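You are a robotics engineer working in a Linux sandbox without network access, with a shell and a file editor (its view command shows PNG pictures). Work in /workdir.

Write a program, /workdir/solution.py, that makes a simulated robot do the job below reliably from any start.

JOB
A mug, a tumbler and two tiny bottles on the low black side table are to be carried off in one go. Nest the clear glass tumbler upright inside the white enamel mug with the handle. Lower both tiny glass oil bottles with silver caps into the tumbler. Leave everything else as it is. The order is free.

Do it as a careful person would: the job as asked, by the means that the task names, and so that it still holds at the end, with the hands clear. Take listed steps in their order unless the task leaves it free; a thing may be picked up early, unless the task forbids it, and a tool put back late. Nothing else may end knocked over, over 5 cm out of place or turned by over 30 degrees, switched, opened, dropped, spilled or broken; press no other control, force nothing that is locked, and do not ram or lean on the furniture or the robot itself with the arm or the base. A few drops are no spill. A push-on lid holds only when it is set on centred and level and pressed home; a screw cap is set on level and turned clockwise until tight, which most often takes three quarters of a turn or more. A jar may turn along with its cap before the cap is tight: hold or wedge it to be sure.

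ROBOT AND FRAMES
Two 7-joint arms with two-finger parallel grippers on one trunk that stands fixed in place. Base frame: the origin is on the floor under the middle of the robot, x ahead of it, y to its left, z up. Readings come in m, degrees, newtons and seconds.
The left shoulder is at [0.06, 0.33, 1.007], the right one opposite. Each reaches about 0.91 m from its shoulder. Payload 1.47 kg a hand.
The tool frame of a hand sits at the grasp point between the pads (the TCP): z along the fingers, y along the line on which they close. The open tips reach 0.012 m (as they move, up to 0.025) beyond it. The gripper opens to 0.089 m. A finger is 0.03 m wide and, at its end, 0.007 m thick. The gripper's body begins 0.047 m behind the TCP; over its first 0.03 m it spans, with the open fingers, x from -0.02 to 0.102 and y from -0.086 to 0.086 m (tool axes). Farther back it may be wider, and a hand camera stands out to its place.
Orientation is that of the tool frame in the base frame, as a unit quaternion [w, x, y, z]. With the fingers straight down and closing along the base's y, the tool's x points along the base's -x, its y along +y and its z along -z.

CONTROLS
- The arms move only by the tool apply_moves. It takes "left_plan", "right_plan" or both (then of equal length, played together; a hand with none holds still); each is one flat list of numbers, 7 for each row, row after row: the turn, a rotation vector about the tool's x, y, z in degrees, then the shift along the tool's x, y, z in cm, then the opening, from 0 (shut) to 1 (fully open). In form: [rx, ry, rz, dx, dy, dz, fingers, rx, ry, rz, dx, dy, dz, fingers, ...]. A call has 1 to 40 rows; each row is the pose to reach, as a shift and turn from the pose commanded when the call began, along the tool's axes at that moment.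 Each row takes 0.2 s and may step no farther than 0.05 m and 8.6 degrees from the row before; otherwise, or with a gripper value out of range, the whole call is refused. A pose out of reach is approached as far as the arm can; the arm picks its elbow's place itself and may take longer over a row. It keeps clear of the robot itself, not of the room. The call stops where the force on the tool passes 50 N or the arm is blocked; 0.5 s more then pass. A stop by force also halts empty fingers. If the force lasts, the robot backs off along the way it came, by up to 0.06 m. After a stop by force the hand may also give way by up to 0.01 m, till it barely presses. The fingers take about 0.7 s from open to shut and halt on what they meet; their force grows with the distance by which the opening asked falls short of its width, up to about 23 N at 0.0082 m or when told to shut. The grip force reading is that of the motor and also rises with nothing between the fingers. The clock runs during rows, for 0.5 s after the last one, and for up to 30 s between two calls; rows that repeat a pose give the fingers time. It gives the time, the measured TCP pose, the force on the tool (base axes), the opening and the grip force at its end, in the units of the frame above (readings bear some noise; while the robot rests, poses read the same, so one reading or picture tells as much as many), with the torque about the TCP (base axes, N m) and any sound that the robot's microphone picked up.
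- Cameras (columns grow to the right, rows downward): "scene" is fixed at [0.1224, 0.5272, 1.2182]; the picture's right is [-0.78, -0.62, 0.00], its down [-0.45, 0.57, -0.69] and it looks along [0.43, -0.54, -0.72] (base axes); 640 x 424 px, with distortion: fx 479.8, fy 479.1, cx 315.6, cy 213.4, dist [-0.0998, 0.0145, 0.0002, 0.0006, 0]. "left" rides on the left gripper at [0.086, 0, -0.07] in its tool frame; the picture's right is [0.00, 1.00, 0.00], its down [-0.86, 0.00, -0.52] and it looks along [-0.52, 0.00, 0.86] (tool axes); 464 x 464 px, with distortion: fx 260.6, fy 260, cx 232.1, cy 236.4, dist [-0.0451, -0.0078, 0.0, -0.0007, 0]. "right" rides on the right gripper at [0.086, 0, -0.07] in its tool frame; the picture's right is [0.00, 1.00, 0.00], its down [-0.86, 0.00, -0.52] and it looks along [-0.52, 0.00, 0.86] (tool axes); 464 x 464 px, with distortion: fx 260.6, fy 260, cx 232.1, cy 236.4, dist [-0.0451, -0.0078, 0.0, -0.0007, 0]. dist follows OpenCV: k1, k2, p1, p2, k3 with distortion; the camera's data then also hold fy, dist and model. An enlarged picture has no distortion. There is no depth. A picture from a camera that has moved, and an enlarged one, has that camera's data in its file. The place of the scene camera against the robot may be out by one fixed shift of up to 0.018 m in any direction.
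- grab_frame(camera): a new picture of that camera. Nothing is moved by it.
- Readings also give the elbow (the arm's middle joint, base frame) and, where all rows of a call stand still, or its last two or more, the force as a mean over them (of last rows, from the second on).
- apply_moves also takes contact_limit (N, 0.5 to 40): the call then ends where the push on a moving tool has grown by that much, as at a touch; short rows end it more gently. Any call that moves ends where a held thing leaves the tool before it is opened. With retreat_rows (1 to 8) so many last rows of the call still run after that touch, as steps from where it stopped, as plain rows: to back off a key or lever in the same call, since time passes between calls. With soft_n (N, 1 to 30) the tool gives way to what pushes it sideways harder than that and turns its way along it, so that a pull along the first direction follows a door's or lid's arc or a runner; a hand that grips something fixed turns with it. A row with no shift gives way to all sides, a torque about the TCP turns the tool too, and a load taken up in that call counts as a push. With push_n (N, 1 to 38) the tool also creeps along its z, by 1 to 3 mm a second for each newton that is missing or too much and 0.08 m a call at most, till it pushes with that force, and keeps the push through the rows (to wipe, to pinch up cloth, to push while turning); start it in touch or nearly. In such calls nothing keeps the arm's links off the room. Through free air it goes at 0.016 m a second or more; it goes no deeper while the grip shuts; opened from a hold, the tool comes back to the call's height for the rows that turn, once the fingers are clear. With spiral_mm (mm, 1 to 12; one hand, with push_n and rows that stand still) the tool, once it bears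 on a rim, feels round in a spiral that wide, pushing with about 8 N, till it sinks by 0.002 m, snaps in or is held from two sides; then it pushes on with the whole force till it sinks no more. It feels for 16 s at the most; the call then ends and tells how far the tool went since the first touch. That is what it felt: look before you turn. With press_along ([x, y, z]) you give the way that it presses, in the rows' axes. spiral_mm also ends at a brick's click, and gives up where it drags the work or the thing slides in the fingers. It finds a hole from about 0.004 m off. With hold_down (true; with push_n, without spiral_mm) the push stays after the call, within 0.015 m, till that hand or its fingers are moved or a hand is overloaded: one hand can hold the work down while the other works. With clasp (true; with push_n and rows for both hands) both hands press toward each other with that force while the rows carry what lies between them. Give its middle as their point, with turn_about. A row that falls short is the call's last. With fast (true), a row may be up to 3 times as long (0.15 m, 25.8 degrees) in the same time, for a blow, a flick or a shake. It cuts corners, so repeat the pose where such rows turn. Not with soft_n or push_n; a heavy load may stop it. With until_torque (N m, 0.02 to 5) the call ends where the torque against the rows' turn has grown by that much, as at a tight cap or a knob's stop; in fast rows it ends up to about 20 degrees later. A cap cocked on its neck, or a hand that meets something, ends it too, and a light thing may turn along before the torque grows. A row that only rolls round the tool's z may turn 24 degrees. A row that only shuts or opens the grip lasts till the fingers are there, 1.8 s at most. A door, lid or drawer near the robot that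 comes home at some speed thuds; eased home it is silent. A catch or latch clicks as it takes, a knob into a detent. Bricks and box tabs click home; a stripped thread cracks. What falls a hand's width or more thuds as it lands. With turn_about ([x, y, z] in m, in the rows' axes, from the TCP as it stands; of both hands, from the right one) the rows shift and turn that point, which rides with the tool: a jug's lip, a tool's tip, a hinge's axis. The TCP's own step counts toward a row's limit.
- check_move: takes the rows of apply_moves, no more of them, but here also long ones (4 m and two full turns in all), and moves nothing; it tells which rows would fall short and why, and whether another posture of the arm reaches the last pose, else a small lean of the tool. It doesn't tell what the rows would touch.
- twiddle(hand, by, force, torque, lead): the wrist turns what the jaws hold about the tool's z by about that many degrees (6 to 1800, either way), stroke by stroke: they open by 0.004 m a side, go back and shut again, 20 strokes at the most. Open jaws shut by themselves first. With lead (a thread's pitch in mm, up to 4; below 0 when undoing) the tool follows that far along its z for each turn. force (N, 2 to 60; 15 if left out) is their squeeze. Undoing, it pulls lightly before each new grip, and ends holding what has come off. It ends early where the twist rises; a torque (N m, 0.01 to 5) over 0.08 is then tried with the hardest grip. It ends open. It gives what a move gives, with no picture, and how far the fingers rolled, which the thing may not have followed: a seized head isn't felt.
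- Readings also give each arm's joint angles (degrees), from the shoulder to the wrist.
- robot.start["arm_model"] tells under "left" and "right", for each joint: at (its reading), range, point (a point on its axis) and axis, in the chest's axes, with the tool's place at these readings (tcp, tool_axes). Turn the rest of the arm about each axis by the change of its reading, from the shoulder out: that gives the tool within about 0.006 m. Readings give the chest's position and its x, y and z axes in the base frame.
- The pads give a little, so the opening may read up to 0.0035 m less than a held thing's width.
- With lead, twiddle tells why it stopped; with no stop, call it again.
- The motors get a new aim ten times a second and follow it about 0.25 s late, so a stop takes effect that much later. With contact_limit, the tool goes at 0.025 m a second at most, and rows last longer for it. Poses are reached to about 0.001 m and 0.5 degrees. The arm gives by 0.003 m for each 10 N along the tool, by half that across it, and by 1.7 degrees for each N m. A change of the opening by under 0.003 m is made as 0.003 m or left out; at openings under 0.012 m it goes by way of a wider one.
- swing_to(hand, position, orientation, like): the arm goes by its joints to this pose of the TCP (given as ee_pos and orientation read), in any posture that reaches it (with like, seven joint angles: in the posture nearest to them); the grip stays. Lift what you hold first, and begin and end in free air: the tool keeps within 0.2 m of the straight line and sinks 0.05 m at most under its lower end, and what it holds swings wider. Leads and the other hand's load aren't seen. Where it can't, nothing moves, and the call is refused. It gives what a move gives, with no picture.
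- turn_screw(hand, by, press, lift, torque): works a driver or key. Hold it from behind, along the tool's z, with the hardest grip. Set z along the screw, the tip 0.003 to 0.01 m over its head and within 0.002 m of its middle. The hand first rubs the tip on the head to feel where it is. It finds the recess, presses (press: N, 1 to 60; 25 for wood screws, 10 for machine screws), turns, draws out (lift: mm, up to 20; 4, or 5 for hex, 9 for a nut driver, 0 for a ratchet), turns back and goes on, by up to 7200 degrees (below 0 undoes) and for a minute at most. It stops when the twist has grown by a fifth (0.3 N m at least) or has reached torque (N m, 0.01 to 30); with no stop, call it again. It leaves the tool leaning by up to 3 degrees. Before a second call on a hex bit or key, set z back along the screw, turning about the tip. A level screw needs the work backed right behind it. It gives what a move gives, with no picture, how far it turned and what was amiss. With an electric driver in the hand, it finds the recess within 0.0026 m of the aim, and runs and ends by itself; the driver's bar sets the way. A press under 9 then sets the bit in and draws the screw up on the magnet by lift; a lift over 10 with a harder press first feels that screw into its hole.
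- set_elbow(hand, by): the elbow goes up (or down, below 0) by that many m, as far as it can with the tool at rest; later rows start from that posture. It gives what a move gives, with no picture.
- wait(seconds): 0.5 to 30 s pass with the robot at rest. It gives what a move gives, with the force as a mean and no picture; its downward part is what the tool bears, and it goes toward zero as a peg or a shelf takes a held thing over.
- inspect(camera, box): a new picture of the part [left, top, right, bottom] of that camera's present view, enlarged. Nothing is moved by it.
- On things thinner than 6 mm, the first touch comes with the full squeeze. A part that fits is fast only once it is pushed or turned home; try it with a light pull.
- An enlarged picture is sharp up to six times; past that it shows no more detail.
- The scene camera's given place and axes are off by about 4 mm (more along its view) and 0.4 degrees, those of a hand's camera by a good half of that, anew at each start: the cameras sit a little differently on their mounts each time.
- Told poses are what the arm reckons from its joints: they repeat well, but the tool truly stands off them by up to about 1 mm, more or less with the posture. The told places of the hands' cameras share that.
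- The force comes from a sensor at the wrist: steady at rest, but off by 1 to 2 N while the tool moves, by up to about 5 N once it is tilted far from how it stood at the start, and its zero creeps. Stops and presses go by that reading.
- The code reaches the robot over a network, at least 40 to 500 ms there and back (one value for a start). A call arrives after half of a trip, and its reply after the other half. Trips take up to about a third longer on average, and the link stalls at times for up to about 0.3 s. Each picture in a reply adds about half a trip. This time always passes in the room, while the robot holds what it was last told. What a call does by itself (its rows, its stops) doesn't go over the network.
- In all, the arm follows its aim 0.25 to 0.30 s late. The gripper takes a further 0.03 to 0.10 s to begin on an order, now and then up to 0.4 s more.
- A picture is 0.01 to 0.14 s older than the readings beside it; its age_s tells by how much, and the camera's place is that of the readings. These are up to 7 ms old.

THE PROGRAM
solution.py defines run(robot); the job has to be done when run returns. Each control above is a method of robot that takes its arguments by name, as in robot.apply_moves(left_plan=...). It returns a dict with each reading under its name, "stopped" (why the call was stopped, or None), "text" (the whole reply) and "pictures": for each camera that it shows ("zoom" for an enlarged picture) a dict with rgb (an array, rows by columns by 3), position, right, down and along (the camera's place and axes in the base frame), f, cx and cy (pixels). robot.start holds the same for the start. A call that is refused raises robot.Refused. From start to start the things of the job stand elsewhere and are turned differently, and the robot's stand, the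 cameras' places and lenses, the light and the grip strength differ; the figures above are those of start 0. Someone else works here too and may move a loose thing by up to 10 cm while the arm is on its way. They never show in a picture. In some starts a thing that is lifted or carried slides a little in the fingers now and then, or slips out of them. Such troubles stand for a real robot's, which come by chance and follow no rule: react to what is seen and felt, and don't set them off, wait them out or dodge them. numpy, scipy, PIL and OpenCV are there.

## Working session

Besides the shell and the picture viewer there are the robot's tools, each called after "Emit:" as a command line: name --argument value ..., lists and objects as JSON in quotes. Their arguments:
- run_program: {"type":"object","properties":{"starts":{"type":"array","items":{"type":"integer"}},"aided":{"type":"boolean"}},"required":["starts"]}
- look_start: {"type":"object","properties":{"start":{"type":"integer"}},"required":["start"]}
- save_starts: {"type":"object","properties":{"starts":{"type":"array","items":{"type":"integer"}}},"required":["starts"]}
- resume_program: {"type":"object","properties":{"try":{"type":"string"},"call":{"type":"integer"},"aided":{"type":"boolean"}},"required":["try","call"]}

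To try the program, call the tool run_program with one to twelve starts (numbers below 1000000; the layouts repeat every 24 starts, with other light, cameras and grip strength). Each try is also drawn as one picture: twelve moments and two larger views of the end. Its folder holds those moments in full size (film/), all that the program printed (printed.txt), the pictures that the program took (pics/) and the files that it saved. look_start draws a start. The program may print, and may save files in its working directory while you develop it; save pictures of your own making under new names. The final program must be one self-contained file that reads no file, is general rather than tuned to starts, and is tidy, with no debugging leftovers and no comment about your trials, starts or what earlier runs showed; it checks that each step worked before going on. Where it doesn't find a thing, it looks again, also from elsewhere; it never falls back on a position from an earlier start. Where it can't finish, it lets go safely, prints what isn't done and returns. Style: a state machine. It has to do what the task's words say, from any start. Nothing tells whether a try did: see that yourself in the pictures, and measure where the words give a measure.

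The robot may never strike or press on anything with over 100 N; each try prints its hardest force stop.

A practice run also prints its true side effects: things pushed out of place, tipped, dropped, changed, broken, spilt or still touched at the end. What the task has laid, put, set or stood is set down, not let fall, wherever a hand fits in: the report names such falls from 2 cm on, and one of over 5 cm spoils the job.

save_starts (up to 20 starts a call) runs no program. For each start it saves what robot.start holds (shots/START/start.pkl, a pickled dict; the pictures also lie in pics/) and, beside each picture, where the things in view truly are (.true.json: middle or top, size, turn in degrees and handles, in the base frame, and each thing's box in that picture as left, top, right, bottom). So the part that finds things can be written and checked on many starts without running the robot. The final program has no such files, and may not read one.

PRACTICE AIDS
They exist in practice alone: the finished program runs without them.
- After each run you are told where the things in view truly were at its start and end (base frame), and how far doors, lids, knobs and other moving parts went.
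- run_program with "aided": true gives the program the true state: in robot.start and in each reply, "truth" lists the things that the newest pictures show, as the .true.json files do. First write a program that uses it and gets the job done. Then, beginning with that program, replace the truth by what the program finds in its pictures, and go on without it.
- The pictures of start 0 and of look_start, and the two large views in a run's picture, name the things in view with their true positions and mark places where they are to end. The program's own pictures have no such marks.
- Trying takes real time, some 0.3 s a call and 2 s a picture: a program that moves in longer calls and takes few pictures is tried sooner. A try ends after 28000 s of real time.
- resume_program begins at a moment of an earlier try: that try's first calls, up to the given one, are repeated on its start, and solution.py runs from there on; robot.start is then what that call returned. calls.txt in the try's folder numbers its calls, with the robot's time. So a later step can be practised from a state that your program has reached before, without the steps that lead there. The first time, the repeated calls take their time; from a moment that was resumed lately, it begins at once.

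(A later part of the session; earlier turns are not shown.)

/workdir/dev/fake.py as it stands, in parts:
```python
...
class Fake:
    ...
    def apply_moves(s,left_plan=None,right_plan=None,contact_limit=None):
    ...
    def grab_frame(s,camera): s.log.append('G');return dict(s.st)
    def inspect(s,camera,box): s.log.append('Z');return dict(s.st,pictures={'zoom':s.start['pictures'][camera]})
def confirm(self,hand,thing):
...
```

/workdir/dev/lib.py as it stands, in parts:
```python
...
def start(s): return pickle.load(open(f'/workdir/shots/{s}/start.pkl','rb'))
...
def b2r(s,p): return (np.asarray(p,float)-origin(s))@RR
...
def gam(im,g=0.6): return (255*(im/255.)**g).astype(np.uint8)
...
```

View /workdir/dev/sheet.jpg

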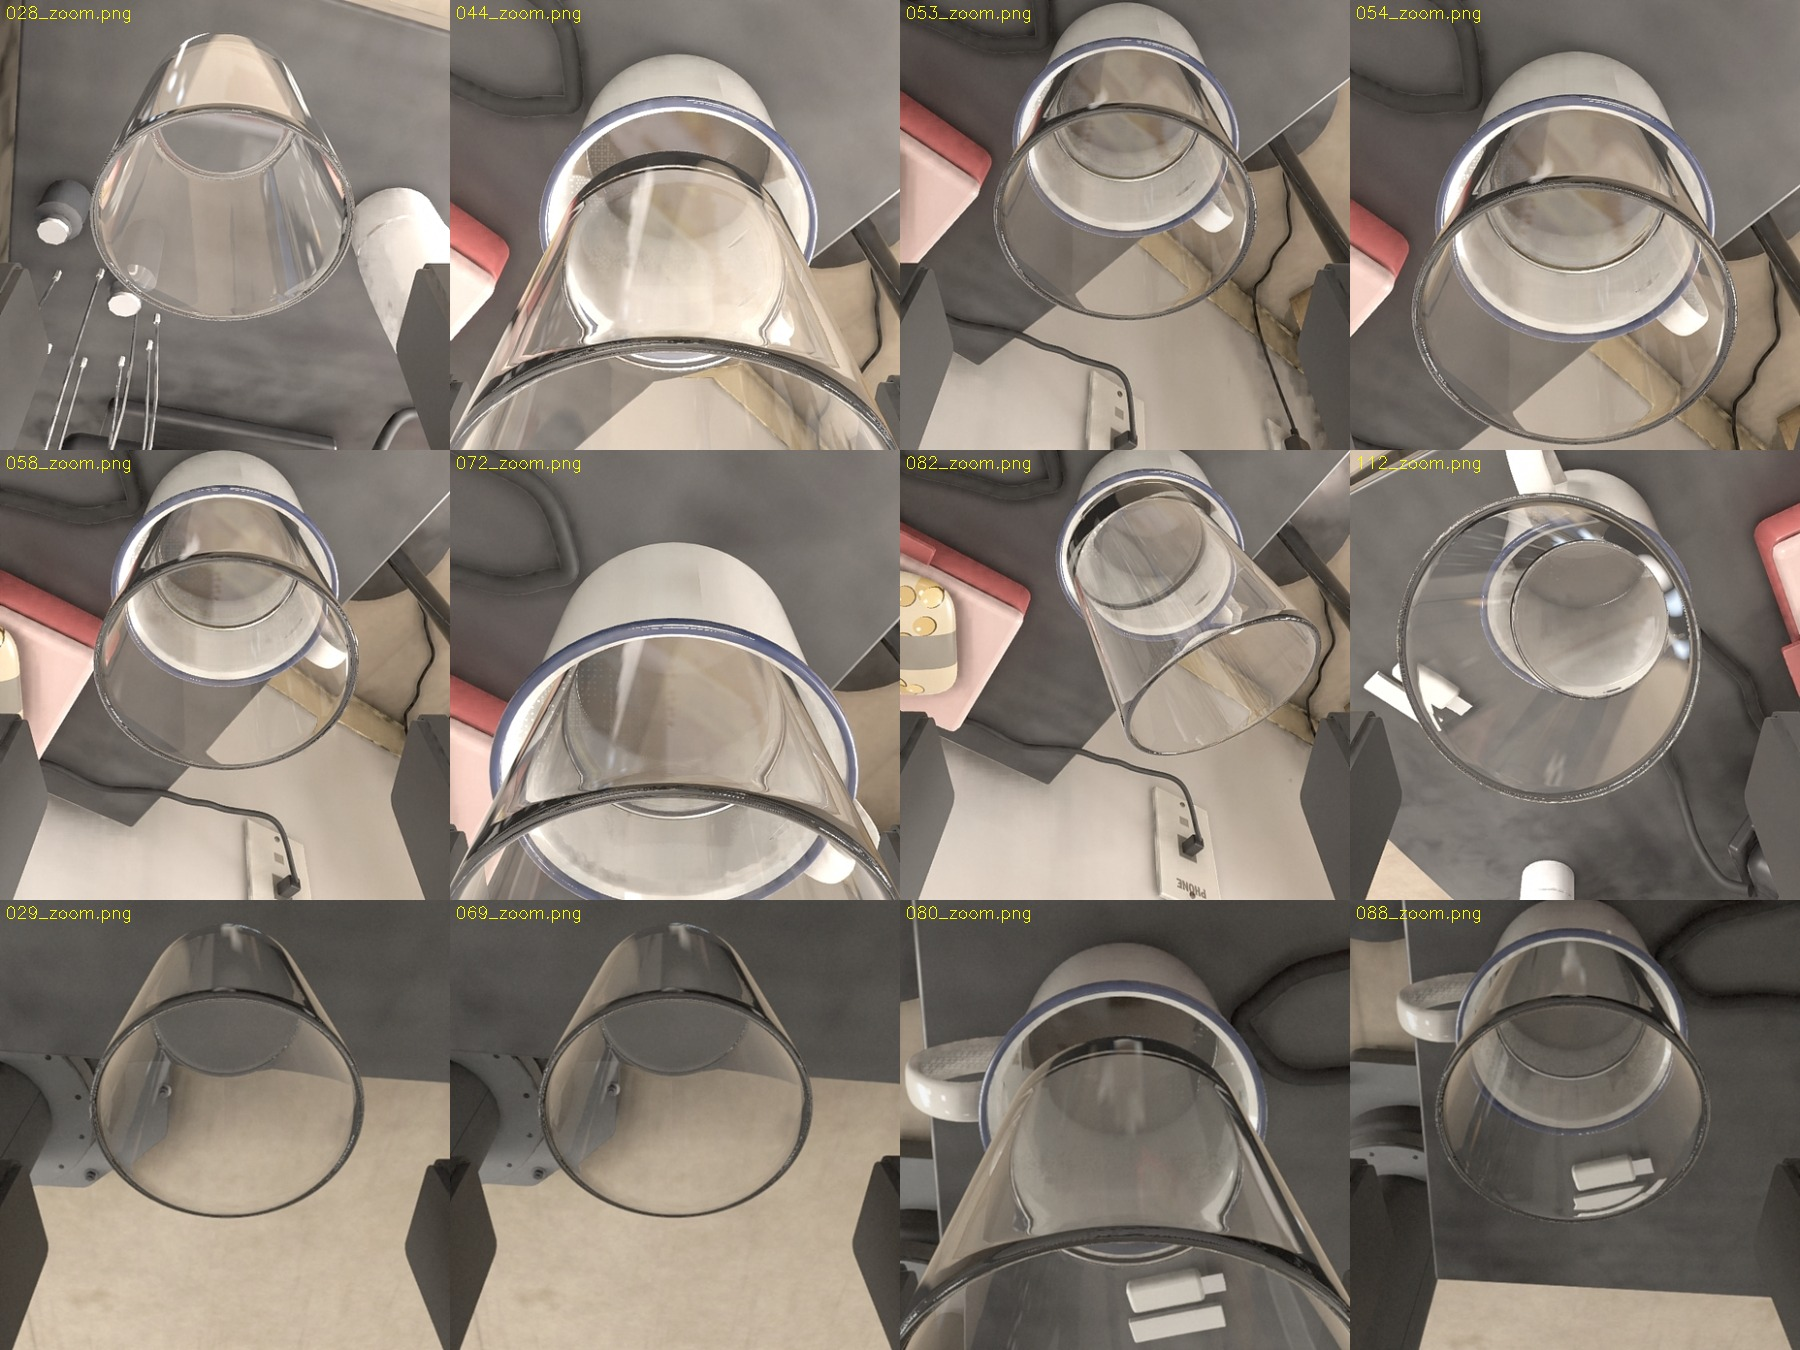

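```bash
cd /workdir; cat > dev/xbase.py <<'E'
import numpy as np
from scipy.spatial.transform import Rotation as Rot
class H:
    def __init__(s,robot,h,fingers): s.r=robot;s.h=h;s.st=dict(robot.start);s.f=fingers
    def pose(s): return np.array(s.st[s.h+'_ee_pos']),Rot.from_quat(np.roll(s.st[s.h+'_orientation'],-1)).as_matrix()
    def go(s,p,R,still=3,n=1,**k):
        p0,R0=s.pose();v=Rot.from_matrix(R0.T@R).as_rotvec(degrees=True);d=100*R0.T@(p-p0)
        n=max(n,int(np.linalg.norm(v)/7)+1,int(np.linalg.norm(d)/1.0)+1)
        rows=[]
        for i in list(range(1,n+1))+[n]*still: rows+=[*(v*i/n),*(d*i/n),s.f]
        o=s.r.apply_moves(**{s.h+'_plan':[float(x) for x in rows]},**k);s.st.update(o);return o
    def F(s): return np.array(s.st[s.h+'_contact_force'])
    def T(s): return np.array(s.st[s.h+'_torque'])
def Z(a): return Rot.from_rotvec([0,0,a],degrees=True).as_matrix()
E
cat dev/xbase.py > solution.py; cat >> solution.py <<'E'
def run(robot):
    h=H(robot,'left',0.071/0.0889)
    p,R=h.pose();print(p)
    seat=p.copy();seat[2]=p[2]-0.062
    o=h.go(seat+[0,0,0.024],R);print(o['text'][:900])
    F0=h.F();print('free',F0)
    for yaw in (0,4,8,12,16,20,24):
        h.go(seat+[0,0,0.021],Z(yaw)@R);out=[]
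        for k in np.arange(20,-6,-1.0):
            h.go(seat+[0,0,k/1000],Z(yaw)@R);d=h.F()-F0
            out.append('%.1f:%.1f'%(1000*(h.pose()[0][2]-seat[2]),d[2]))
            if d[2]>1.2: break
        side=d[:2].round(1)
        h.go(seat+[0,0,0.021],Z(yaw)@R)
        print(yaw,' '.join(out),side,'up',(h.F()-F0).round(1))
E
```

```text
(no output)
```

Emit:
resume_program --try "010_start9" --call 38

```text
start 9: the program ran to its end; ended at 169 s after 64 calls; force stops 0; side effects: used mug was pushed out of place; glass is still touched; picture: runs/011_start9/film.png
truly, at the start (base frame, m): tumbler middle [0.622, -0.015, 0.496], turned 139.0 degrees; enamel mug middle [0.491, 0.4, 0.49], turned 135.0 degrees; small oil bottle middle [0.718, -0.01, 0.461], turned -135.0 degrees; small oil bottle middle [0.7, 0.028, 0.47], turned -135.0 degrees; mixer channel three fader middle [0.755, -0.204, 0.773], slid to -0.0 (shut 0.0, open 0.06); mixer channel one fader middle [0.747, -0.134, 0.786], slid to 0.045 (shut 0.0, open 0.06); mixer channel four fader middle [0.775, -0.223, 0.773], slid to -0.0 (shut 0.0, open 0.06); mixer channel two fader middle [0.766, -0.154, 0.786], slid to 0.045 (shut 0.0, open 0.06); mixer channel five fader middle [0.794, -0.242, 0.773], slid to -0.0 (shut 0.0, open 0.06); mixer channel one mute key middle [0.775, -0.106, 0.793], slid to -0.0 (shut 0.0, open 0.002); mixer channel six fader middle [0.814, -0.262, 0.773], slid to -0.0 (shut 0.0, open 0.06); mixer channel two mute key middle [0.795, -0.125, 0.793], slid to -0.0 (shut 0.0, open 0.002); mixer channel one pan knob middle [0.794, -0.087, 0.81], turned to -0.0 degrees (shut -135.0, open 135.0); mixer channel seven fader middle [0.833, -0.281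, 0.773], slid to -0.0 (shut 0.0, open 0.06); mixer channel two pan knob middle [0.813, -0.106, 0.81], turned to -0.0 degrees (shut -135.0, open 135.0); mixer channel one bass knob middle [0.817, -0.064, 0.82], turned to -0.0 degrees (shut -135.0, open 135.0)
truly, at the end (base frame, m): tumbler middle [0.503, 0.389, 0.536], turned -166.0 degrees; enamel mug middle [0.487, 0.392, 0.49], turned 168.0 degrees; small oil bottle middle [0.718, -0.01, 0.461], turned -135.0 degrees; small oil bottle middle [0.7, 0.028, 0.47], turned -135.0 degrees; memory stick middle [0.44, 0.269, 0.454], turned -25.0 degrees; handset cord middle [0.617, 0.302, 0.462]; bag of cashews middle [0.67, 0.42, 0.503]; drive case lid middle [0.675, 0.42, 0.485], turned to -0.0 degrees (shut 0.0, open 110.0); cable marker middle [0.424, 0.248, 0.452], turned -115.0 degrees; drive case middle [0.675, 0.421, 0.464], turned -42.0 degrees; phone handset middle [0.729, 0.284, 0.586], turned -47.0 degrees; phone line middle [0.639, 0.554, 0.446]; side table middle [0.633, 0.251, 0.225], turned -135.0 degrees; hand cream tube middle [0.578, 0.088, 0.553], turned -75.0 degrees; desk phone seven key middle [0.757, 0.211, 0.522], slid to -0.0 (shut 0.0, open 0.002); desk phone star key middle [0.747, 0.202, 0.506], slid to -0.0 (shut 0.0, open 0.002)
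truly, parts that move: mixer channel three fader slides from 0 (shut) to 60 (open) mm: -0 at the start, -0 to -0 on the way, -0 at the end; mixer channel one fader slides from 0 (shut) to 60 (open) mm: 45 at the start, 45 to 45 on the way, 45 at the end; mixer channel four fader slides from 0 (shut) to 60 (open) mm: -0 at the start, -0 to -0 on the way, -0 at the end; mixer channel two fader slides from 0 (shut) to 60 (open) mm: 45 at the start, 45 to 45 on the way, 45 at the end; mixer channel five fader slides from 0 (shut) to 60 (open) mm: -0 at the start, -0 to -0 on the way, -0 at the end; mixer channel one mute key slides from 0 (shut) to 2 (open) mm: -0 at the start, -0 to -0 on the way, -0 at the end; mixer channel six fader slides from 0 (shut) to 60 (open) mm: -0 at the start, -0 to -0 on the way, -0 at the end; mixer channel two mute key slides from 0 (shut) to 2 (open) mm: -0 at the start, -0 to -0 on the way, -0 at the end
[0.5025 0.3886 0.6176]
clock: 71.4
left_ee_pos: [0.5024, 0.3877, 0.5799]
left_orientation: [-0.001, 0.707, -0.707, 0.003]
left_contact_force: [-0.1, 0.0, -2.7]
left_mean force: [0.01, -0.06, -2.75]
left_torque: [0.0, -0.02, 0.0]
left_opening: 0.0781
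left_grip_force: 22.1
left_joint angles: [-5.3, 49.2, -0.9, 124.7, 7.7, 5.9, -103.6]
left_elbow: [0.3148, 0.3539, 1.159]
right_ee_pos: [0.3292, -0.4841, 0.9497]
right_orientation: [-0.002, 0.966, -0.257, 0.0]
right_contact_force: [-0.2, 0.0, 0.2]
right_mean force: [-0.19, -0.06, 0.07]
right_torque: [0.0, -0.04, 0.0]
right_opening: 0.0887
right_grip_force: 0.0
right_joint angles: [-29.2, -30.9, -0.7, 148.3, -0.2, 62.6, 0.2]
right_elbow: [-0.032, -0.279, 1.2851]
left joints allow a turn about the tool's z of: [130.0, -320.0]
chest position: [0.0, 0.0, 1.007]
chest axes: [[1.0, 0.0, 0.0], [0.0, 1.0, 0.0], [0.0, 0.0, 1.0]]
free [-0.1  0.  -2.7]
0 19.7:0.2 18.9:0.0 17.9:0.0 17.0:-0.1 16.3:0.1 15.2:-0.1 14.7:1.3 [-0.2 -0.3] up [ 0.  -0.2  0.1]
4 20.6:0.0 18.8:0.0 18.1:0.1 16.7:0.2 16.0:0.1 15.5:2.1 [ 0. -1.] up [ 0.   0.1 -0.3]
8 19.8:-0.2 18.8:-0.1 18.7:2.2 [-0.5  0.7] up [ 0.   0.2 -1.1]
12 20.5:0.3 19.2:0.0 18.7:2.4 [-0.3  0. ] up [-0.1  0.3 -1.4]
16 19.7:-0.2 19.2:0.0 18.1:-0.1 18.0:2.4 [1.  0.4] up [-0.1 -0.1 -1.3]
20 20.8:0.1 18.8:0.1 18.3:0.0 17.0:0.0 16.3:0.8 16.1:4.9 [-0.4 -0.1] up [ 0.   0.1 -1.4]
24 20.6:0.1 18.4:0.1 17.9:0.0 17.4:-0.1 15.7:0.0 14.7:0.0 14.5:-0.1 13.4:0.6 11.4:0.0 10.9:0.0 10.3:0.4 9.4:0.0 7.2:0.1 7.5:0.0 5.7:-0.1 5.2:-0.2 4.5:-0.1 2.4:0.0 1.7:0.1 1.8:1.3 [0.3 0.5] up [-0.1  0.2  0. ]
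```

```bash
cd /workdir; cat dev/xbase.py > solution.py; cat >> solution.py <<'E'
def run(robot):
    h=H(robot,'left',0.071/0.0889)
    p,R=h.pose()
    seat=p.copy();seat[2]=p[2]-0.062
    def M(): return np.array(h.st['left_mean force'])
    def rel(dz,n=3):
        o=robot.apply_moves(left_plan=[0,0,0,0,0,dz/10,h.f]*n);h.st.update(o)
    def mug():
        o=robot.inspect(camera='left',box=[150,100,310,260])
        t={t['name']:t for t in o['truth']}
        return t['enamel mug']['yaw'],t['tumbler']['yaw'],round((t['tumbler']['yaw']-t['enamel mug']['yaw'])%25.714,1),t['tumbler']['foot_top_z'][0]
    h.go(seat+[0,0,0.024],R)
    F0=M();print('free',F0,mug())
    for yaw in (0,4,8,12,16,20,5):
        h.go(seat+[0,0,0.020],Z(yaw)@R);out=[]
        for k in range(45):
            rel(0.6);d=M()-F0
            out.append('%.1f'%(1000*(h.pose()[0][2]-seat[2]))+(':%.2f'%d[2] if abs(d[2])>0.12 else ''))
            if d[2]>0.4: break
        m=mug()
        h.go(seat+[0,0,0.021],Z(yaw)@R);up=[round(float(M()[2]-F0[2]),2)]
        while up[-1]<-0.2 and len(up)<12:
            h.st.update(robot.wait(seconds=1));up.append(round(float(M()[2]-F0[2]),2))
        print(yaw,' '.join(out),m,'up',up,mug())
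E
```

```text
(no output)
```

Emit:
resume_program --try "010_start9" --call 38 --aided true

```text
start 9: the program ran to its end; ended at 179 s after 89 calls; force stops 0; side effects: glass is still touched; picture: runs/012_start9/film.png
truly, at the start (base frame, m): tumbler middle [0.622, -0.015, 0.496], turned 139.0 degrees; enamel mug middle [0.491, 0.4, 0.49], turned 135.0 degrees; small oil bottle middle [0.718, -0.01, 0.461], turned -135.0 degrees; small oil bottle middle [0.7, 0.028, 0.47], turned -135.0 degrees; mixer channel three fader middle [0.755, -0.204, 0.773], slid to -0.0 (shut 0.0, open 0.06); mixer channel one fader middle [0.747, -0.134, 0.786], slid to 0.045 (shut 0.0, open 0.06); mixer channel four fader middle [0.775, -0.223, 0.773], slid to -0.0 (shut 0.0, open 0.06); mixer channel two fader middle [0.766, -0.154, 0.786], slid to 0.045 (shut 0.0, open 0.06); mixer channel five fader middle [0.794, -0.242, 0.773], slid to -0.0 (shut 0.0, open 0.06); mixer channel one mute key middle [0.775, -0.106, 0.793], slid to -0.0 (shut 0.0, open 0.002); mixer channel six fader middle [0.814, -0.262, 0.773], slid to -0.0 (shut 0.0, open 0.06); mixer channel two mute key middle [0.795, -0.125, 0.793], slid to -0.0 (shut 0.0, open 0.002); mixer channel one pan knob middle [0.794, -0.087, 0.81], turned to -0.0 degrees (shut -135.0, open 135.0); mixer channel seven fader middle [0.833, -0.281, 0.773], slid to -0.0 (shut 0.0, open 0.06); mixer channel two pan knob middle [0.813, -0.106, 0.81], turned to -0.0 degrees (shut -135.0, open 135.0); mixer channel one bass knob middle [0.817, -0.064, 0.82], turned to -0.0 degrees (shut -135.0, open 135.0)
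truly, at the end (base frame, m): tumbler middle [0.503, 0.389, 0.537], turned 174.0 degrees; enamel mug middle [0.492, 0.4, 0.49], turned 137.0 degrees; small oil bottle middle [0.718, -0.01, 0.461], turned -135.0 degrees; small oil bottle middle [0.7, 0.028, 0.47], turned -135.0 degrees; memory stick middle [0.44, 0.269, 0.454], turned -25.0 degrees; handset cord middle [0.617, 0.302, 0.462]; bag of cashews middle [0.67, 0.42, 0.503]; drive case lid middle [0.675, 0.42, 0.485], turned to -0.0 degrees (shut 0.0, open 110.0); cable marker middle [0.424, 0.248, 0.452], turned -115.0 degrees; drive case middle [0.675, 0.421, 0.464], turned -42.0 degrees; phone handset middle [0.729, 0.284, 0.586], turned -47.0 degrees; phone line middle [0.639, 0.554, 0.446]; side table middle [0.633, 0.251, 0.225], turned -135.0 degrees; hand cream tube middle [0.578, 0.088, 0.553], turned -75.0 degrees; desk phone seven key middle [0.757, 0.211, 0.522], slid to -0.0 (shut 0.0, open 0.002); desk phone star key middle [0.747, 0.202, 0.506], slid to -0.0 (shut 0.0, open 0.002)
truly, parts that move: mixer channel three fader slides from 0 (shut) to 60 (open) mm: -0 at the start, -0 to -0 on the way, -0 at the end; mixer channel one fader slides from 0 (shut) to 60 (open) mm: 45 at the start, 45 to 45 on the way, 45 at the end; mixer channel four fader slides from 0 (shut) to 60 (open) mm: -0 at the start, -0 to -0 on the way, -0 at the end; mixer channel two fader slides from 0 (shut) to 60 (open) mm: 45 at the start, 45 to 45 on the way, 45 at the end; mixer channel five fader slides from 0 (shut) to 60 (open) mm: -0 at the start, -0 to -0 on the way, -0 at the end; mixer channel one mute key slides from 0 (shut) to 2 (open) mm: -0 at the start, -0 to -0 on the way, -0 at the end; mixer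 channel six fader slides from 0 (shut) to 60 (open) mm: -0 at the start, -0 to -0 on the way, -0 at the end; mixer channel two mute key slides from 0 (shut) to 2 (open) mm: -0 at the start, -0 to -0 on the way, -0 at the end
free [ 0.01 -0.06 -2.75] (136.0, 170.0, 8.3, 0.494)
0 20.1:0.12 19.4 18.4 17.7 17.7:0.12 16.8:0.16 16.7:1.98 (136.0, 170.0, 8.3, 0.487) up [-0.27, 0.1] (137.0, 170.0, 7.3, 0.491)
4 20.0 19.1:0.31 19.0:2.29 (137.0, 173.0, 10.3, 0.489) up [-1.28, 0.05] (138.0, 173.0, 9.3, 0.49)
8 19.7:0.51 (140.0, 178.0, 12.3, 0.49) up [0.0] (139.0, 177.0, 12.3, 0.491)
12 19.6 18.8 18.6:1.85 (140.0, -178.0, 16.3, 0.489) up [-0.83, 0.17] (140.0, -178.0, 16.3, 0.491)
16 20.0 19.0 18.2 17.3 17.3:0.12 16.4:0.12 15.4:0.12 15.4:0.14 14.8:0.20 14.7:1.97 (140.0, -175.0, 19.3, 0.484) up [-0.04] (140.0, -174.0, 20.3, 0.49)
20 20.2 19.2 18.2:0.12 17.3:0.13 17.4:0.12 16.7:0.14 16.0 16.0 15.2 14.3:0.17 13.2:0.19 13.2:0.27 12.5:0.23 11.6:0.24 11.7:0.23 10.8 10.0 9.1 9.2 7.9 7.9 7.0 6.2:0.12 6.2:0.13 5.5 4.5 3.8:0.22 3.9:0.24 3.4:1.39 (138.0, -171.0, 25.3, 0.473) up [0.04] (138.0, -170.0, 0.6, 0.49)
5 19.7 19.5:1.51 (137.0, 174.0, 11.3, 0.489) up [-0.53, 0.02] (137.0, 174.0, 11.3, 0.491)
```

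```bash
cd /workdir/dev; python3 - <<'E'
from lib import *
rows=[]
for s in range(24):
    d=start(s);P=d['pictures']
    ims=[cv2.resize(gam(P[c]['rgb'],0.75)[...,::-1],(w,186),interpolation=cv2.INTER_AREA) for c,w in(('scene',280),('left',186),('right',186))]
    im=np.hstack(ims);cv2.putText(im,str(s),(4,18),0,0.6,(0,255,255),2);rows.append(im)
    print(s,b2r(s,d['left_ee_pos']).round(2),b2r(s,d['right_ee_pos']).round(2),P['scene']['position'].round(2),end=' | ' if s%2==0 else '\n')
cv2.imwrite('sheet.jpg',np.vstack([np.hstack(rows[i:i+3]) for i in range(0,24,3)]),[1,90])
E
```

```text
0 [ 0.01 -0.16  0.8 ] [ 0.36 -0.22  0.82] [0.12 0.53 1.22] | 1 [ 0.   -0.09  0.78] [ 0.44 -0.2   0.83] [0.66 0.23 1.43]
2 [ 0.   -0.16  0.83] [ 0.32 -0.26  0.86] [ 0.32 -0.55  1.11] | 3 [-0.02  0.08  0.85] [ 0.25 -0.39  0.78] [0.22 0.42 1.3 ]
4 [ 0.   -0.16  0.77] [ 0.45 -0.3   0.76] [ 0.09 -0.55  1.05] | 5 [ 0.01 -0.15  0.84] [ 0.43 -0.19  0.79] [0.21 0.6  1.23]
6 [-0.01  0.01  0.76] [ 0.43 -0.26  0.82] [ 0.26 -0.41  1.18] | 7 [-0.02 -0.15  0.78] [ 0.38 -0.25  0.78] [ 0.33 -0.57  1.08]
8 [-0.08 -0.02  0.8 ] [ 0.39 -0.32  0.79] [ 0.33 -0.45  1.09] | 9 [ 0.14 -0.03  0.84] [ 0.52 -0.35  0.83] [ 0.32 -0.31  1.36]
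10 [-0.02 -0.03  0.86] [ 0.37 -0.22  0.8 ] [0.1  0.76 1.09] | 11 [ 0.05 -0.07  0.85] [ 0.53 -0.14  0.82] [ 0.07 -0.53  1.12]
12 [-0.04 -0.15  0.85] [ 0.32 -0.27  0.82] [ 0.14 -0.85  1.22] | 13 [ 0.   -0.16  0.83] [ 0.37 -0.29  0.78] [ 0.22 -0.56  1.06]
14 [-0.    0.07  0.84] [ 0.34 -0.29  0.82] [ 0.39 -0.63  1.07] | 15 [ 0.04 -0.07  0.84] [ 0.38 -0.19  0.82] [0.03 0.67 1.17]
16 [-0.01 -0.16  0.86] [ 0.36 -0.31  0.76] [0.24 0.63 1.19] | 17 [-0.04 -0.05  0.8 ] [ 0.39 -0.3   0.85] [-0.    0.54  1.27]
18 [ 0.02 -0.07  0.81] [ 0.33 -0.24  0.84] [ 0.13 -0.54  1.06] | 19 [0.11 0.08 0.76] [ 0.36 -0.22  0.81] [-0.07  0.62  1.12]
20 [0.07 0.   0.78] [ 0.42 -0.12  0.85] [-0.05  0.69  1.08] | 21 [ 0.02 -0.09  0.75] [ 0.35 -0.27  0.8 ] [0.93 0.02 1.29]
22 [ 0.   -0.16  0.8 ] [ 0.35 -0.31  0.83] [0.26 0.59 1.24] | 23 [-0.02 -0.16  0.79] [ 0.23 -0.38  0.84] [ 0.96 -0.04  1.27]
```

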